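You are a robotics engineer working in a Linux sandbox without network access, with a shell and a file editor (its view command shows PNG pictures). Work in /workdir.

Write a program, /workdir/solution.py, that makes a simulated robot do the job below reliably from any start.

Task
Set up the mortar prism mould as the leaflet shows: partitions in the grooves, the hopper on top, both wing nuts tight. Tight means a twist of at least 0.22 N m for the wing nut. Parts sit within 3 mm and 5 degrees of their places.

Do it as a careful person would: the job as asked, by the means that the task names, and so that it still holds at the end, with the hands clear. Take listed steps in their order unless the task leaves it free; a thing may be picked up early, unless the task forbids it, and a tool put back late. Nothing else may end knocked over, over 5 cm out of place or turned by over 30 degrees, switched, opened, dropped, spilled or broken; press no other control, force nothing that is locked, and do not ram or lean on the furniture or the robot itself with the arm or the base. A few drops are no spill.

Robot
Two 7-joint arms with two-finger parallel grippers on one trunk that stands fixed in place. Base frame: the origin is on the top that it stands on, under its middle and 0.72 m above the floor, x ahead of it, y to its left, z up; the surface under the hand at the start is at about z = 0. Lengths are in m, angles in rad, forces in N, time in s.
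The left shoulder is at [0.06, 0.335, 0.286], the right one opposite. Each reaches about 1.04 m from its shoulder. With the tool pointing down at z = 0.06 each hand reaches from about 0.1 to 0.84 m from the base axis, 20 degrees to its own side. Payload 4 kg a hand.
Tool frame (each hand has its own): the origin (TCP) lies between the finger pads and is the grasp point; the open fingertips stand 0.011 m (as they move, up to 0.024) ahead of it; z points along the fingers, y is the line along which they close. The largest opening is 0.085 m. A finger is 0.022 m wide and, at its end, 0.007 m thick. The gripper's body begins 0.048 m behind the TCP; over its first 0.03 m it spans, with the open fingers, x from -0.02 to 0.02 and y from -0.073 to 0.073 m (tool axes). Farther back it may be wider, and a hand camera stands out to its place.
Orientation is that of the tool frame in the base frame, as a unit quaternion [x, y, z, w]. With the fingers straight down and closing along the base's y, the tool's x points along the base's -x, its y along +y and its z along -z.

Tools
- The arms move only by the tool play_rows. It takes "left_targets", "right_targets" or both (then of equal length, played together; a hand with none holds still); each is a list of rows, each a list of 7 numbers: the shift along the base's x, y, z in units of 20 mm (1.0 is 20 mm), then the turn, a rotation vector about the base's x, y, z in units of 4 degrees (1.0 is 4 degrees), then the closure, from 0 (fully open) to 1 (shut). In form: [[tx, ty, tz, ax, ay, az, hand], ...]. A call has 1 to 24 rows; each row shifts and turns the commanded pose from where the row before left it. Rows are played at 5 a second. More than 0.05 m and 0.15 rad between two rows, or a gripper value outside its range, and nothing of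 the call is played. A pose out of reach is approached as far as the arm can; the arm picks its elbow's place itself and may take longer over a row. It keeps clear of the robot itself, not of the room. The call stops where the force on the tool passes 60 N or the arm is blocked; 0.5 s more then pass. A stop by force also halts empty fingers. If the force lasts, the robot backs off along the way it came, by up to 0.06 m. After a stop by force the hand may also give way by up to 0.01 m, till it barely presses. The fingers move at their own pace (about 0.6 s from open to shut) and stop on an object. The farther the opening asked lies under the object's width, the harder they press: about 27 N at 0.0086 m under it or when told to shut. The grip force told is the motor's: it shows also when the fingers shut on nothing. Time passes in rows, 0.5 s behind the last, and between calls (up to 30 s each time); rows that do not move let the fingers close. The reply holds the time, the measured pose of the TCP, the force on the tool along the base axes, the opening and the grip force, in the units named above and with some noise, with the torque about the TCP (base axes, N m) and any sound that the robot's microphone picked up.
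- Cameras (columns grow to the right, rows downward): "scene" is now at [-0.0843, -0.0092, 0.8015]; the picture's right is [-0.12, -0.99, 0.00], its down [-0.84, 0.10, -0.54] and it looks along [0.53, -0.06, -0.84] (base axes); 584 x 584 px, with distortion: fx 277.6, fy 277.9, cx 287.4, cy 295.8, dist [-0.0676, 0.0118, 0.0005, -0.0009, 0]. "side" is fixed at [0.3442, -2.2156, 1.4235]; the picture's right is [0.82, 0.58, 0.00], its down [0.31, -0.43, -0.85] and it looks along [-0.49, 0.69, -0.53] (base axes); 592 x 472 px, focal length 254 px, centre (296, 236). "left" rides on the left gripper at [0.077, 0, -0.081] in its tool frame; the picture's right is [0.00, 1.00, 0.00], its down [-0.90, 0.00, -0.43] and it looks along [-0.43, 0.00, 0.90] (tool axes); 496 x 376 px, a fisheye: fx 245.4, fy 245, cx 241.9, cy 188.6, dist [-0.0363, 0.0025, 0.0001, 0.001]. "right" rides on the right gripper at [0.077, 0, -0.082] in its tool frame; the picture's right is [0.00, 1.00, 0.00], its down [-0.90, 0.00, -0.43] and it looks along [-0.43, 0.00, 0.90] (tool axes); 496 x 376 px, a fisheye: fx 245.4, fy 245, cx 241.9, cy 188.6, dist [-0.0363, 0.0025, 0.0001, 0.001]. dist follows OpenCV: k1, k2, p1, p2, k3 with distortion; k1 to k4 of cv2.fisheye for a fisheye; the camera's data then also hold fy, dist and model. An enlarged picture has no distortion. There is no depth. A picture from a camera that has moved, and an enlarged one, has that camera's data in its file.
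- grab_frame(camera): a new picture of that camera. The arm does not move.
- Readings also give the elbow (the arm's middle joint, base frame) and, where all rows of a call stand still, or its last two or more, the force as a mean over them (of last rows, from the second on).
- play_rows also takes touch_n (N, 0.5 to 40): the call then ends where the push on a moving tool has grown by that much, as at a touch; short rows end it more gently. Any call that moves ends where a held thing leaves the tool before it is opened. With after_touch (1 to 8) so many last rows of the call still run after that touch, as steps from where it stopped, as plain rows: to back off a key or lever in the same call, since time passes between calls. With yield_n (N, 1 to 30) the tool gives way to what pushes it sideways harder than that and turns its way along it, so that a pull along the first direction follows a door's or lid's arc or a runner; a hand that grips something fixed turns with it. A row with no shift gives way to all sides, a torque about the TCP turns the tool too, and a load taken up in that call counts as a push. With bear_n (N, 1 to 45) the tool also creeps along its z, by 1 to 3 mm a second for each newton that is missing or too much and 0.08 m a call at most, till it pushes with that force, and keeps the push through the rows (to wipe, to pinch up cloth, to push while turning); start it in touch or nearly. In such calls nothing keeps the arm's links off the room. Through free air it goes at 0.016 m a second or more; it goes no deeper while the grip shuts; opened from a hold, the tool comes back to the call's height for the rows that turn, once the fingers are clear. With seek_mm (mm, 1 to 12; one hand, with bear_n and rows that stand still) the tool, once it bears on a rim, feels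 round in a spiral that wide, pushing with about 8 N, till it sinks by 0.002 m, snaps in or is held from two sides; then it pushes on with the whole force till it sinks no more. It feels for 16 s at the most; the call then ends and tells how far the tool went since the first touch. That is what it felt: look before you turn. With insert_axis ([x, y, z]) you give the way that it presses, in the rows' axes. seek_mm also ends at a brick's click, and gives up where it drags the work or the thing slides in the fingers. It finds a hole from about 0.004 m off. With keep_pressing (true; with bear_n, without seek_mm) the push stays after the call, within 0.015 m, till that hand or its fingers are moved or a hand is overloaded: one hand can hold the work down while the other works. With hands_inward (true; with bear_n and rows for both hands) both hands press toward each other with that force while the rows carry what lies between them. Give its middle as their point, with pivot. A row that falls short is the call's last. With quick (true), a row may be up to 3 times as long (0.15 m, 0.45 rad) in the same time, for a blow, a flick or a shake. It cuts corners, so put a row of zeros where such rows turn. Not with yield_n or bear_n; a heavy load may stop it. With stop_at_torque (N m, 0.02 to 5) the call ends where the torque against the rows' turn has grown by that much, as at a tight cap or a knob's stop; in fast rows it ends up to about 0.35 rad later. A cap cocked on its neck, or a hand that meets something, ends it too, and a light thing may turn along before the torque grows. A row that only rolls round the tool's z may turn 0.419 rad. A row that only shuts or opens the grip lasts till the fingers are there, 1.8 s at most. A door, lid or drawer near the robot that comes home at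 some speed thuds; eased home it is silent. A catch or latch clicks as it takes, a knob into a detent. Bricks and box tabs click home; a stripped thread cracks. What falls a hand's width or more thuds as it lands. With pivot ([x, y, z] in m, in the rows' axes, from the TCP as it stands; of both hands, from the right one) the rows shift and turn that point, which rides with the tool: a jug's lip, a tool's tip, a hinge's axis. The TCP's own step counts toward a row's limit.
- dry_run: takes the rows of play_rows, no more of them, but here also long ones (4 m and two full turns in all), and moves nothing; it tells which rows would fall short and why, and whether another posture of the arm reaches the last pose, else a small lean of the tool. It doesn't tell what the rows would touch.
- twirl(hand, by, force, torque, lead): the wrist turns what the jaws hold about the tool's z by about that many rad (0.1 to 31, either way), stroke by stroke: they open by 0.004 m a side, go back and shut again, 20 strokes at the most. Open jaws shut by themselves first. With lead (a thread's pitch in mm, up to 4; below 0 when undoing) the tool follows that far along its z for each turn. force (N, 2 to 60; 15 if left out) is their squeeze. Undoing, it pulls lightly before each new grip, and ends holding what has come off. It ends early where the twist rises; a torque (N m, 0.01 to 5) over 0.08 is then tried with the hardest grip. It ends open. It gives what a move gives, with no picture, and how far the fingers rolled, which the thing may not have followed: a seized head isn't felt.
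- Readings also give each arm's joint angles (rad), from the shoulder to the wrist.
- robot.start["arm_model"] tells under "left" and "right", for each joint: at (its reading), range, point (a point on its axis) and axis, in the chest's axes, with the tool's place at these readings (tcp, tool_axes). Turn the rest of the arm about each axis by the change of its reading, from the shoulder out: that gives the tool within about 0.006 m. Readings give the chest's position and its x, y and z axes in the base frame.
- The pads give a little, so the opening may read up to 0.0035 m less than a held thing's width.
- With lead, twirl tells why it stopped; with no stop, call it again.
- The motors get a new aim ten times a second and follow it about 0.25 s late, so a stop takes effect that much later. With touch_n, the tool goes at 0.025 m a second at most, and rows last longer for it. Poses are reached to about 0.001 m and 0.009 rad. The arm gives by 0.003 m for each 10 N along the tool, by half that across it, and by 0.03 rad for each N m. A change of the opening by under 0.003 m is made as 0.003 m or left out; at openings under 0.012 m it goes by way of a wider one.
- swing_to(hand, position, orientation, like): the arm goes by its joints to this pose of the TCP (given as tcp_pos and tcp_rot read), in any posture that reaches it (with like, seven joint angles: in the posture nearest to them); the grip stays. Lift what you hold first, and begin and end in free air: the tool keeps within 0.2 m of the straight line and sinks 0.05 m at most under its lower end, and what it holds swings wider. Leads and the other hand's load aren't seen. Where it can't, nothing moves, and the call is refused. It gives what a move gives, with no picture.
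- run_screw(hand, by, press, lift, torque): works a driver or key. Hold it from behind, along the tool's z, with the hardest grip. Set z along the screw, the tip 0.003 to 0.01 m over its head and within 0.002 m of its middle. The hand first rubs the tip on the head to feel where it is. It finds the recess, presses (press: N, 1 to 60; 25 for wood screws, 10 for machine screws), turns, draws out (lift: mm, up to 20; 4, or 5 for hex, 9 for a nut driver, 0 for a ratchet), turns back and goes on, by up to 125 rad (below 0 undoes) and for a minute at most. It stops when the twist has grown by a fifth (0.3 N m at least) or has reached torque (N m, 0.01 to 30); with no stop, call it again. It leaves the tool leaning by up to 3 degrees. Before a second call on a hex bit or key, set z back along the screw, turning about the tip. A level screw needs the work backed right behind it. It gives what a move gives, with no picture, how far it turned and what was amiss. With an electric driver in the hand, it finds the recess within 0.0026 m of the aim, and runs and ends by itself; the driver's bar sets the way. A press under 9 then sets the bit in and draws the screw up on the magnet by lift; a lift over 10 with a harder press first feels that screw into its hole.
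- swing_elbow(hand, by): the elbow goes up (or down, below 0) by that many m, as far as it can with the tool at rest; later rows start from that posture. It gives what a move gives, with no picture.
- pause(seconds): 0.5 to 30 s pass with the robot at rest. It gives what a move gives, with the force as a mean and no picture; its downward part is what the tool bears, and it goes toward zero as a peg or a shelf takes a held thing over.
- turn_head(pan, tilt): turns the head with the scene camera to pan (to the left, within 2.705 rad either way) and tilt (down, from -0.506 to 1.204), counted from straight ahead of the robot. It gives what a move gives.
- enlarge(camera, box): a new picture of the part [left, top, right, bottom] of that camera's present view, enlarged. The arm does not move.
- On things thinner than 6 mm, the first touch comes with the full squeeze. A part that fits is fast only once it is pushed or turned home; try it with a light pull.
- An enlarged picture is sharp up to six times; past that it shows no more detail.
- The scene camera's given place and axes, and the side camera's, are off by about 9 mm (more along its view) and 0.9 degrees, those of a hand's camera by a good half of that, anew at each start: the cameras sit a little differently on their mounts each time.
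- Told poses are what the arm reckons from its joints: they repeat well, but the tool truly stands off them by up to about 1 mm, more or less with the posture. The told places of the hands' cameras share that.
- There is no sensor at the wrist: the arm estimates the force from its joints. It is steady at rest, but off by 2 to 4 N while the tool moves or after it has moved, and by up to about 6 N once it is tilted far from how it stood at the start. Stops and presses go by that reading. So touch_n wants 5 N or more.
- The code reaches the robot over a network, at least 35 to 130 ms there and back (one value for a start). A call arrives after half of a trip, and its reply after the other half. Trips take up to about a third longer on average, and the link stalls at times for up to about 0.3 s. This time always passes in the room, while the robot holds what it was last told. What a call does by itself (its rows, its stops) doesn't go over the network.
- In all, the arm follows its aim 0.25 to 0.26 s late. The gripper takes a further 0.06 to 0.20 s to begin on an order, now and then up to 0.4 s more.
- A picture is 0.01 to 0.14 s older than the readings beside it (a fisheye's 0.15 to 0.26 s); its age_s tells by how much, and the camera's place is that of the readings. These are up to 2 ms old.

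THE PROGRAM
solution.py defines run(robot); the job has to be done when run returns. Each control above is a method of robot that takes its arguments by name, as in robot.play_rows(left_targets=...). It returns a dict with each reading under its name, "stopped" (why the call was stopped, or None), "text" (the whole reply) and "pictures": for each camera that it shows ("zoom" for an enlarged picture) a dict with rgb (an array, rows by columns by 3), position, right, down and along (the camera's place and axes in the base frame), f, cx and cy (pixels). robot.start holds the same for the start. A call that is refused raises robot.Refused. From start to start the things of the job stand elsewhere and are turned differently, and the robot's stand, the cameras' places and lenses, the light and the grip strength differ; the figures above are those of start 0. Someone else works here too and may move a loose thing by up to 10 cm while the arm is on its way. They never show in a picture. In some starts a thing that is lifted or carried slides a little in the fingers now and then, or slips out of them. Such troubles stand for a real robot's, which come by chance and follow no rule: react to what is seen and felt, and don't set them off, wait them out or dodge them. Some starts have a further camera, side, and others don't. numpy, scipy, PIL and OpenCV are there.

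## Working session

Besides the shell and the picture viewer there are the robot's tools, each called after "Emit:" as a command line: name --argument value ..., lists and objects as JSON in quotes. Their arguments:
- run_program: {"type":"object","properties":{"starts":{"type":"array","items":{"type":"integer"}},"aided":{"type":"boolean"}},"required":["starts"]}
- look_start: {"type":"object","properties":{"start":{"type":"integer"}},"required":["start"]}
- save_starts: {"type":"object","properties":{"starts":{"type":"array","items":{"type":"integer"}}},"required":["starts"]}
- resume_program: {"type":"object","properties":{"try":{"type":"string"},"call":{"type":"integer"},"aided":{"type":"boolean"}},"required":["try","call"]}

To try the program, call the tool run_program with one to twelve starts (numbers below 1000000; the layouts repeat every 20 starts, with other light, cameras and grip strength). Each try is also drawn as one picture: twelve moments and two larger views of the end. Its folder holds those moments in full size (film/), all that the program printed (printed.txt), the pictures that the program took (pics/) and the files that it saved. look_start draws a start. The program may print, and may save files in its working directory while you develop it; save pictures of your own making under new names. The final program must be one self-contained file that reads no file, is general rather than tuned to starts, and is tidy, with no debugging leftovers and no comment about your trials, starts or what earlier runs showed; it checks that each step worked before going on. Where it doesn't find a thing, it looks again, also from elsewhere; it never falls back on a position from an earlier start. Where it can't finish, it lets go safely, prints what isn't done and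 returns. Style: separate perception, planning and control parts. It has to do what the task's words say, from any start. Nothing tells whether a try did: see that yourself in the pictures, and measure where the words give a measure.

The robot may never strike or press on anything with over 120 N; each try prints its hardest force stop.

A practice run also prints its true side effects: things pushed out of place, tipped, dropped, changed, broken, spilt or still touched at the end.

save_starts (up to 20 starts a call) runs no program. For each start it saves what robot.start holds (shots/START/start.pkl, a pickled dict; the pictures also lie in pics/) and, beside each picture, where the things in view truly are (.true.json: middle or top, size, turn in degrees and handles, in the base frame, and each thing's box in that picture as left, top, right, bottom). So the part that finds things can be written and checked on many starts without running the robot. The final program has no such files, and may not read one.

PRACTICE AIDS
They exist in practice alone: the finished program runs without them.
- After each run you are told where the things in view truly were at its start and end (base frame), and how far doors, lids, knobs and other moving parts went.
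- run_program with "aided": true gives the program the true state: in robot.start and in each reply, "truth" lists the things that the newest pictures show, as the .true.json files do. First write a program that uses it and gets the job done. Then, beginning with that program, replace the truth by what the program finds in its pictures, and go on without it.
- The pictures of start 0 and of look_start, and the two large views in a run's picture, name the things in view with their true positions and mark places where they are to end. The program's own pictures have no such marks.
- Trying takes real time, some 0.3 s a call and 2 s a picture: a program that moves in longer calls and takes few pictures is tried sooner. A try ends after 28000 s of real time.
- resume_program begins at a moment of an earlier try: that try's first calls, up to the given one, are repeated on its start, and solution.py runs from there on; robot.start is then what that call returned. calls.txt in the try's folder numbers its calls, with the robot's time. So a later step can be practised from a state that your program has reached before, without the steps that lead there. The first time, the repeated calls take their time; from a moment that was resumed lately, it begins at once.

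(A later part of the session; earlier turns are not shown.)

Emit:
run_program --starts '[0,5,2,7,9,18]' --aided true

```text
start 0: the program ran to its end; ended at 282 s after 200 calls; force stops 0; side effects: none; picture: runs/060_start0/film.png
truly, at the start (base frame, m): partition plate middle [0.338, 0.318, 0.025], turned 0.0 degrees; partition plate middle [0.421, 0.373, 0.02], turned -10.0 degrees; partition plate middle [0.338, 0.23, 0.025], turned 0.0 degrees; partition plate middle [0.338, 0.186, 0.025], turned 0.0 degrees; grooved end plate middle [0.404, 0.274, 0.026], turned 91.0 degrees; grooved end plate middle [0.338, 0.098, 0.025], turned -90.0 degrees; filling hopper middle [0.473, -0.386, 0.014], turned -14.0 degrees; clamp sleeve middle [0.455, -0.232, 0.013], turned 68.0 degrees; clamp sleeve middle [0.456, -0.111, 0.013], turned 67.0 degrees; wing nut middle [0.477, -0.035, 0.009], turned 162.0 degrees; wing nut middle [0.502, -0.119, 0.009], turned 96.0 degrees; leaflet middle [0.64, -0.04, 0.133], turned -87.0 degrees
truly, at the end (base frame, m): partition plate middle [0.338, 0.318, 0.025], turned 0.0 degrees; partition plate middle [0.421, 0.373, 0.02], turned -10.0 degrees; partition plate middle [0.338, 0.23, 0.025], turned 0.0 degrees; partition plate middle [0.338, 0.186, 0.025], turned 0.0 degrees; grooved end plate middle [0.404, 0.274, 0.026], turned 91.0 degrees; grooved end plate middle [0.338, 0.098, 0.025], turned -90.0 degrees; filling hopper middle [0.473, -0.386, 0.014], turned -13.0 degrees; clamp sleeve middle [0.455, -0.232, 0.013], turned 68.0 degrees; clamp sleeve middle [0.454, -0.186, 0.013], turned 66.0 degrees; wing nut middle [0.477, -0.035, 0.009], turned 162.0 degrees; wing nut middle [0.299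, -0.437, 0.009], turned 94.0 degrees; steel roller middle [0.295, -0.555, 0.021], turned -90.0 degrees; steel roller middle [0.295, -0.617, 0.021], turned -90.0 degrees; steel roller middle [0.451, -0.555, 0.021], turned -90.0 degrees; steel roller middle [0.451, -0.617, 0.021], turned -90.0 degrees; steel roller middle [0.295, -0.679, 0.021], turned -90.0 degrees
Not done: end plate not in place, end plate not in place, partition not in place, partition not in place, partition not in place, partition not in place, hopper not in place, sleeve not in place, sleeve not in place, wing nut not in place, wing nut not in place.

start 5: the program ran to its end; ended at 324 s after 191 calls; force stops 0; side effects: none; picture: runs/060_start5/film.png
truly, at the start (base frame, m): partition plate middle [0.426, 0.354, 0.02], turned 108.0 degrees; partition plate middle [0.253, 0.275, 0.025], turned -2.0 degrees; partition plate middle [0.271, 0.213, 0.025], turned 174.0 degrees; partition plate middle [0.455, 0.2, 0.023], turned -5.0 degrees; grooved end plate middle [0.463, -0.072, 0.02], turned -176.0 degrees; grooved end plate middle [0.338, 0.098, 0.025], turned -90.0 degrees; filling hopper middle [0.398, -0.375, 0.014], turned -8.0 degrees; clamp sleeve middle [0.505, -0.021, 0.013], turned 177.0 degrees; clamp sleeve middle [0.445, -0.232, 0.013], turned -174.0 degrees; wing nut middle [0.514, 0.043, 0.009], turned 112.0 degrees; wing nut middle [0.497, -0.233, 0.009], turned -112.0 degrees; leaflet middle [0.647, -0.042, 0.133], turned -90.0 degrees; steel roller middle [0.451, -0.555, 0.021], turned -90.0 degrees; steel roller middle [0.295, -0.555, 0.021], turned -90.0 degrees; steel roller middle [0.451, -0.617, 0.021], turned -90.0 degrees
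truly, at the end (base frame, m): partition plate middle [0.426, 0.354, 0.02], turned 108.0 degrees; partition plate middle [0.253, 0.275, 0.025], turned -2.0 degrees; partition plate middle [0.271, 0.213, 0.025], turned 174.0 degrees; partition plate middle [0.455, 0.2, 0.023], turned -5.0 degrees; grooved end plate middle [0.463, -0.072, 0.02], turned -176.0 degrees; grooved end plate middle [0.338, 0.098, 0.025], turned -90.0 degrees; filling hopper middle [0.398, -0.375, 0.014], turned -8.0 degrees; clamp sleeve middle [0.505, -0.021, 0.013], turned 177.0 degrees; clamp sleeve middle [0.445, -0.232, 0.013], turned -174.0 degrees; wing nut middle [0.514, 0.043, 0.009], turned 112.0 degrees; wing nut middle [0.595, -0.381, 0.009], turned 170.0 degrees; steel roller middle [0.295, -0.555, 0.021], turned -90.0 degrees; steel roller middle [0.295, -0.617, 0.021], turned -90.0 degrees; steel roller middle [0.451, -0.555, 0.021], turned -90.0 degrees; steel roller middle [0.451, -0.617, 0.021], turned -90.0 degrees; steel roller middle [0.295, -0.679, 0.021], turned -90.0 degrees
Not done: end plate not in place, end plate not in place, partition not in place, partition not in place, partition not in place, partition not in place, hopper not in place, sleeve not in place, sleeve not in place, wing nut not in place, wing nut not in place.

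start 2: the program ran to its end; ended at 449 s after 262 calls; force stops 0; side effects: none; picture: runs/060_start2/film.png
truly, at the start (base frame, m): partition plate middle [0.39, 0.392, 0.02], turned 168.0 degrees; partition plate middle [0.518, 0.228, 0.02], turned -91.0 degrees; partition plate middle [0.338, 0.23, 0.025], turned 0.0 degrees; partition plate middle [0.338, 0.186, 0.025], turned 0.0 degrees; grooved end plate middle [0.338, 0.142, 0.025], turned -90.0 degrees; grooved end plate middle [0.338, 0.098, 0.025], turned -90.0 degrees; filling hopper middle [0.352, -0.32, 0.014], turned -3.0 degrees; clamp sleeve middle [0.446, -0.208, 0.013], turned 89.0 degrees; clamp sleeve middle [0.45, -0.09, 0.013], turned 137.0 degrees; wing nut middle [0.462, 0.064, 0.009], turned -98.0 degrees; wing nut middle [0.452, -0.025, 0.009], turned -73.0 degrees; leaflet middle [0.644, -0.101, 0.133], turned -89.0 degrees
truly, at the end (base frame, m): partition plate middle [0.39, 0.392, 0.02], turned 168.0 degrees; partition plate middle [0.518, 0.228, 0.02], turned -91.0 degrees; partition plate middle [0.338, 0.23, 0.025], turned 0.0 degrees; partition plate middle [0.338, 0.186, 0.025], turned 0.0 degrees; grooved end plate middle [0.338, 0.142, 0.025], turned -90.0 degrees; grooved end plate middle [0.338, 0.098, 0.025], turned -90.0 degrees; filling hopper middle [0.352, -0.32, 0.014], turned -3.0 degrees; clamp sleeve middle [0.446, -0.208, 0.013], turned 89.0 degrees; clamp sleeve middle [0.45, -0.09, 0.013], turned 137.0 degrees; wing nut middle [0.462, 0.064, 0.009], turned -98.0 degrees; wing nut middle [0.498, -0.41, 0.009], turned 19.0 degrees; steel roller middle [0.295, -0.555, 0.021], turned -90.0 degrees; steel roller middle [0.295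, -0.617, 0.021], turned -90.0 degrees; steel roller middle [0.451, -0.555, 0.021], turned -90.0 degrees; steel roller middle [0.451, -0.617, 0.021], turned -90.0 degrees; steel roller middle [0.295, -0.679, 0.021], turned -90.0 degrees
Not done: end plate not in place, end plate not in place, partition not in place, partition not in place, partition not in place, partition not in place, hopper not in place, sleeve not in place, sleeve not in place, wing nut not in place, wing nut not in place.

start 7: the program ran to its end; ended at 343 s after 223 calls; force stops 0; side effects: none; picture: runs/060_start7/film.png
truly, at the start (base frame, m): partition plate middle [0.461, 0.363, 0.02], turned -26.0 degrees; partition plate middle [0.508, 0.176, 0.02], turned -102.0 degrees; partition plate middle [0.34, 0.252, 0.025], turned -4.0 degrees; partition plate middle [0.29, 0.167, 0.025], turned -177.0 degrees; grooved end plate middle [0.338, 0.142, 0.025], turned -90.0 degrees; grooved end plate middle [0.338, 0.098, 0.025], turned -90.0 degrees; filling hopper middle [0.372, -0.408, 0.014], turned -10.0 degrees; clamp sleeve middle [0.444, 0.005, 0.013], turned -44.0 degrees; clamp sleeve middle [0.446, -0.079, 0.013], turned 174.0 degrees; wing nut middle [0.519, -0.047, 0.009], turned -90.0 degrees; wing nut middle [0.502, -0.15, 0.009], turned -14.0 degrees; leaflet middle [0.649, -0.055, 0.133], turned -89.0 degrees
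truly, at the end (base frame, m): partition plate middle [0.461, 0.363, 0.02], turned -26.0 degrees; partition plate middle [0.508, 0.176, 0.02], turned -102.0 degrees; partition plate middle [0.34, 0.252, 0.025], turned -4.0 degrees; partition plate middle [0.29, 0.167, 0.025], turned -177.0 degrees; grooved end plate middle [0.338, 0.142, 0.025], turned -90.0 degrees; grooved end plate middle [0.338, 0.098, 0.025], turned -90.0 degrees; filling hopper middle [0.372, -0.408, 0.014], turned -10.0 degrees; clamp sleeve middle [0.444, 0.005, 0.013], turned -44.0 degrees; clamp sleeve middle [0.446, -0.079, 0.013], turned 174.0 degrees; wing nut middle [0.519, -0.047, 0.009], turned -90.0 degrees; wing nut middle [0.529, -0.335, 0.009], turned 74.0 degrees; steel roller middle [0.295, -0.555, 0.021], turned -90.0 degrees; steel roller middle [0.295, -0.617, 0.021], turned -90.0 degrees; steel roller middle [0.451, -0.555, 0.021], turned -90.0 degrees; steel roller middle [0.451, -0.617, 0.021], turned -90.0 degrees; steel roller middle [0.295, -0.679, 0.021], turned -90.0 degrees
Not done: end plate not in place, end plate not in place, partition not in place, partition not in place, partition not in place, partition not in place, hopper not in place, sleeve not in place, sleeve not in place, wing nut not in place, wing nut not in place.

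start 9: the program ran to its end; ended at 321 s after 204 calls; force stops 0; side effects: none; picture: runs/060_start9/film.png
truly, at the start (base frame, m): partition plate middle [0.356, 0.265, 0.02], turned -3.0 degrees; partition plate middle [0.481, 0.451, 0.023], turned -171.0 degrees; partition plate middle [0.372, 0.569, 0.008], turned 38.0 degrees; partition plate middle [0.338, 0.386, 0.025], turned 0.0 degrees; grooved end plate middle [0.338, 0.342, 0.025], turned -90.0 degrees; grooved end plate middle [0.338, 0.298, 0.025], turned -90.0 degrees; filling hopper middle [0.249, -0.144, 0.014], turned 4.0 degrees; clamp sleeve middle [0.5, 0.268, 0.013], turned 171.0 degrees; clamp sleeve middle [0.467, 0.204, 0.013], turned 18.0 degrees; wing nut middle [0.477, -0.17, 0.009], turned 171.0 degrees; wing nut middle [0.474, 0.071, 0.009], turned 175.0 degrees; leaflet middle [0.632, 0.168, 0.133], turned -91.0 degrees
truly, at the end (base frame, m): partition plate middle [0.356, 0.265, 0.02], turned -3.0 degrees; partition plate middle [0.481, 0.451, 0.023], turned -171.0 degrees; partition plate middle [0.419, 0.584, 0.008], turned 36.0 degrees; partition plate middle [0.338, 0.386, 0.025], turned 0.0 degrees; grooved end plate middle [0.338, 0.342, 0.025], turned -90.0 degrees; grooved end plate middle [0.338, 0.298, 0.025], turned -90.0 degrees; filling hopper middle [0.249, -0.144, 0.014], turned 4.0 degrees; clamp sleeve middle [0.5, 0.268, 0.013], turned 171.0 degrees; clamp sleeve middle [0.467, 0.204, 0.013], turned 18.0 degrees; wing nut middle [0.477, -0.17, 0.009], turned 171.0 degrees; wing nut middle [0.474, 0.071, 0.009], turned 175.0 degrees; steel roller middle [0.295, -0.355, 0.021], turned -90.0 degrees; steel roller middle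 [0.295, -0.417, 0.021], turned -90.0 degrees; steel roller middle [0.451, -0.355, 0.021], turned -90.0 degrees; steel roller middle [0.451, -0.417, 0.021], turned -90.0 degrees; steel roller middle [0.295, -0.479, 0.021], turned -90.0 degrees
Not done: end plate not in place, end plate not in place, partition not in place, partition not in place, partition not in place, partition not in place, hopper not in place, sleeve not in place, sleeve not in place, wing nut not in place, wing nut not in place.

start 18: the program ran to its end; ended at 386 s after 209 calls; force stops 0; side effects: none; picture: runs/060_start18/film.png
truly, at the start (base frame, m): partition plate middle [0.337, 0.567, 0.005], turned 1.0 degrees; partition plate middle [0.333, 0.496, 0.025], turned -2.0 degrees; partition plate middle [0.341, 0.407, 0.025], turned -1.0 degrees; partition plate middle [0.152, 0.495, 0.02], turned 165.0 degrees; grooved end plate middle [0.338, 0.342, 0.025], turned -90.0 degrees; grooved end plate middle [0.338, 0.298, 0.025], turned -90.0 degrees; filling hopper middle [0.274, -0.172, 0.014], turned 5.0 degrees; clamp sleeve middle [0.435, -0.05, 0.013], turned -130.0 degrees; clamp sleeve middle [0.492, 0.179, 0.013], turned -175.0 degrees; wing nut middle [0.479, 0.267, 0.009], turned 145.0 degrees; wing nut middle [0.501, 0.051, 0.009], turned -32.0 degrees; leaflet middle [0.647, 0.158, 0.133], turned -90.0 degrees
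truly, at the end (base frame, m): partition plate middle [0.423, 0.565, 0.005], turned -1.0 degrees; partition plate middle [0.333, 0.496, 0.025], turned -2.0 degrees; partition plate middle [0.341, 0.407, 0.025], turned -1.0 degrees; partition plate middle [0.152, 0.495, 0.02], turned 165.0 degrees; grooved end plate middle [0.338, 0.342, 0.025], turned -90.0 degrees; grooved end plate middle [0.338, 0.298, 0.025], turned -90.0 degrees; filling hopper middle [0.274, -0.172, 0.014], turned 5.0 degrees; clamp sleeve middle [0.435, -0.05, 0.013], turned -130.0 degrees; clamp sleeve middle [0.492, 0.179, 0.013], turned -175.0 degrees; wing nut middle [0.479, 0.267, 0.009], turned 145.0 degrees; wing nut middle [0.501, 0.051, 0.009], turned -32.0 degrees; steel roller middle [0.295, -0.355, 0.021], turned -90.0 degrees; steel roller middle [0.295, -0.417, 0.021], turned -90.0 degrees; steel roller middle [0.451, -0.355, 0.021], turned -90.0 degrees; steel roller middle [0.451, -0.417, 0.021], turned -90.0 degrees; steel roller middle [0.295, -0.479, 0.021], turned -90.0 degrees
Not done: end plate not in place, end plate not in place, partition not in place, partition not in place, partition not in place, partition not in place, hopper not in place, sleeve not in place, sleeve not in place, wing nut not in place, wing nut not in place.
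```

```bash
cd /workdir/dev; for s in 0 5 2 7 9 18; do echo "== $s"; grep -E "TRY|PLAN|grasp|SETB|no plan|Error| held| !" /workdir/runs/060_start$s/log.txt | sed -E 's/^ *[0-9]+ p[0-9]+ [0-9]+s +//; s/wing nut //g; s/\([-0-9. ]+\)//g; s/ +/ /g' | cut -c1-75 | awk '/^TRY/{printf "\n"} {printf "%s | ", $0}' | sed 's/TRY //' | grep -v "no plan" | cut -c1-250; echo; done
```

```text
== 0

[0.007] 0 lying 94 s0.77 | PLAN PINCH7 right -> askew 142 s1.00 pitch15 roll1 bite10 open23 c3.6 | SETBACK Jammed('the jaws do not close on the as planned') | 
[0.013] 0 lying 95 s0.89 | PLAN PINCH13 left -> askew -176 s1.00 pitch-15 roll-0 bite10 open23 c2.6 | grasp w=0.0132 26.5 | ! play_rows stopped in row 4 (left hand): the held thing left the tool; the | SETBACK Lost('the slipped out of the jaws') | 
[0.007] 25 lying 93 s0.86 | PLAN PINCH7 right -> askew -86 s1.00 pitch8 roll-14 bite10 open23 c4.2 | SETBACK Jammed('the jaws do not close on the as planned') | 
[0.013] 25 lying 91 s0.84 | PLAN PINCH13 right -> askew 93 s1.00 pitch30 roll0 bite10 open23 c4.0 | grasp w=0.0132 27.5 | held [-2.2 -5.4 0.2 -0.6 -0.4 1.2] 0.88 122 | 
[0.0415] 0 askew 93 s1.00 | PLAN NONE | 
[0.007] 0 lying 94 s0.89 | PLAN PINCH7 right -> askew 93 s1.00 pitch-26 roll18 bite5 open17 c3.1 | SETBACK Jammed('the jaws do not close on the as planned') | 
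[0.013] 0 lying 93 s0.94 | PLAN PINCH13 right -> askew 93 s1.00 pitch15 roll0 bite10 open29 c1.0 | grasp w=0.0136 26.6 | held [-2.1 -1.5 0.3 -0.5 -1.6 4.3] 0.85 96 | 

== 5

[0.013] 25 lying -111 s0.82 | PLAN PINCH13 right -> askew 157 s1.00 pitch-45 roll0 bite10 open29 c1.5 | grasp w=0.0127 27.9 | held [ 2. -11.1 0.9 0.7 -0.5 1.6] 0.94 103 | 
[0.0415] 0 askew 157 s1.00 | PLAN NONE | 
[0.007] 0 lying 157 s0.87 | PLAN PINCH7 right -> askew -23 s1.00 pitch15 roll-14 bite10 open23 c3.9 | SETBACK Jammed('the jaws do not close on the as planned') | 
[0.013] 0 lying 158 s0.88 | PLAN PINCH13 right -> askew 158 s1.00 pitch-15 roll0 bite10 open29 c2.7 | grasp w=0.0151 27.5 | held [ 0.1 1.3 0.8 -2.8 6. -1.9] 0.81 118 | 
[0.007] 25 askew 158 s1.00 | PLAN PINCH7 right -> askew -17 s1.00 pitch8 roll20 bite10 open23 c4.6 | SETBACK Jammed('the jaws do not close on the as planned') | 
[0.013] 25 askew 163 s0.93 | PLAN PINCH13 right -> askew 163 s1.00 pitch-15 roll1 bite10 open29 c3.7 | grasp w=0.0149 27.3 | ! play_rows stopped in row 4 (right hand): the held thing left the tool; th | SETBACK Lost('the slipped out of the jaws') | 
[0.007] 0 lying 170 s0.93 | PLAN PINCH7 right -> askew -54 s1.00 pitch0 roll19 bite10 open23 c6.6 | SETBACK Jammed('the jaws do not close on the as planned') | 

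== 2

[0.007] 0 lying -74 s0.77 | PLAN PINCH7 right -> askew 17 s1.00 pitch15 roll-1 bite5 open14 c4.6 | SETBACK Jammed('the jaws do not close on the as planned') | 
[0.013] 0 lying -72 s0.89 | PLAN PINCH13 left -> askew -71 s1.00 pitch15 roll-0 bite10 open23 c2.1 | grasp w=0.0133 28.9 | SETBACK Blocked('the left arm finds no clear way') | SETBACK Lost('a part had to be let go') | 
[0.013] 25 lying -72 s0.73 | PLAN PINCH13 right -> askew 18 s1.00 pitch45 roll-0 bite10 open23 c3.0 | grasp w=0.0136 29.0 | held [ 0.5 -2.8 -0.1 0.5 0.9 3.4] 0.95 125 | 
[0.007] 0 askew 18 s1.00 | PLAN PINCH7 right -> askew -162 s1.00 pitch-21 roll-19 bite5 open23 c3.1 | SETBACK Jammed('the jaws do not close on the as planned') | 
[0.013] 0 askew 17 s0.91 | PLAN PINCH13 right -> askew 16 s1.00 pitch15 roll0 bite10 open29 c1.4 | grasp w=0.0133 28.9 | held [-1.5 2.5 0.6 0.1 -0.4 4.3] 0.81 88 | 
[0.007] 25 askew 16 s1.00 | PLAN PINCH7 right -> askew -161 s1.00 pitch-21 roll16 bite5 open23 c4.1 | SETBACK Jammed('the jaws do not close on the as planned') | 
[0.013] 25 lying 19 s0.90 | PLAN NONE | 

== 7

[0.013] 25 lying -15 s0.82 | PLAN PINCH13 right -> askew 76 s1.00 pitch45 roll0 bite10 open29 c1.5 | grasp w=0.0132 20.7 | held [-2. -2.5 0.1 -0.3 0.1 7.1] 0.91 131 | 
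[0.007] 25 askew 76 s1.00 | PLAN PINCH7 right -> askew -104 s1.00 pitch15 roll-15 bite10 open23 c3.6 | SETBACK Jammed('the jaws do not close on the as planned') | 
[0.013] 0 lying 77 s0.96 | PLAN PINCH13 right -> askew 76 s1.00 pitch45 roll-0 bite10 open29 c2.6 | grasp w=0.0132 20.0 | held [-1.1 -1.5 0.1 -0.1 -1.2 -0.4] 0.94 120 | 
[0.007] 0 askew 76 s1.00 | PLAN PINCH7 right -> askew -105 s1.00 pitch15 roll18 bite10 open23 c4.2 | SETBACK Jammed('the jaws do not close on the as planned') | 
[0.013] 25 askew 74 s0.83 | PLAN PINCH13 right -> askew 72 s1.00 pitch60 roll0 bite10 open29 c4.3 | grasp w=0.0127 20.6 | held [ 0.3 -1.5 0.5 -0. 0.1 -1.7] 0.83 96 | 
[0.007] 25 askew 72 s1.00 | PLAN PINCH7 left -> askew -109 s1.00 pitch15 roll21 bite5 open12 c6.3 | SETBACK Jammed('the jaws do not close on the as planned') | 
[0.013] 0 askew 75 s0.98 | PLAN PINCH13 right -> askew 74 s1.00 pitch45 roll-1 bite10 open29 c3.6 | grasp w=0.0132 20.2 | held [-1.6 0.3 0.5 -0.1 -0.3 -3. ] 0.92 104 | 

== 9
PLAN SHOVE left [ 30. -37.] lean20 c3.7 | SETBACK Lost('the partition had to be pushed out of a tight place') | PLAN SHOVE left [39. 28.] lean0 c3.2 | SETBACK Lost('the partition had to be pushed out of a tight place') | 

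== 18
PLAN SHOVE left [48. -0.] lean0 c4.3 | SETBACK Lost('the partition had to be pushed out of a tight place') | PLAN SHOVE left [48. -1.] lean0 c3.2 | SETBACK Lost('the partition had to be pushed out of a tight place') | 
```

```bash
cd /workdir/dev; wc -l src/*.py; ls; ls ../runs | tail -8; cat build.sh
```

```text
    97 src/a_geom.py
   156 src/b_solids.py
    90 src/c_gripper.py
   161 src/d_parts.py
   215 src/e_view.py
    36 src/f_colour.py
   192 src/g_find.py
   251 src/h_parts.py
   165 src/i_askew.py
    89 src/p_kin.py
   267 src/q_route.py
   245 src/r_scene.py
   357 src/s_plan.py
   191 src/t_control.py
   150 src/v_survey.py
   409 src/w_skills.py
   126 src/y_job.py
  3197 total
both.sh
build.sh
cal0.pkl
cal1.pkl
dimfit.py
drops.py
dv.py
ed.py
hooks.py
ik1.py
inject.py
kin.py
layouts.py
lg.sh
m1.py
m2.py
m3.py
m4.py
p1.py
p10.py
p11.py
p12.py
p13.py
p14.py
p15.py
p16.py
p17.py
p2.py
p3.py
p4.py
p5.py
p6.py
p7.py
p8.py
p9.py
plib.py
probe0.py
probe2.py
probe_lib.py
show.py
src
stress1.py
strict.py
t1.py
t10.py
t11.py
t12.py
t13.py
t14.py
t15.py
t16.py
t2.py
t3.py
t4.py
t5.py
t6.py
t7.py
t8.py
t9.py
top.py
util.py
vw.py
055_start116
055_start119
060_start0
060_start18
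060_start2
060_start5
060_start7
060_start9
#!/bin/bash
cd /workdir/dev; cat src/[a-y]_*.py "$@" > ../solution.py; python3 -m py_compile ../solution.py; date
```

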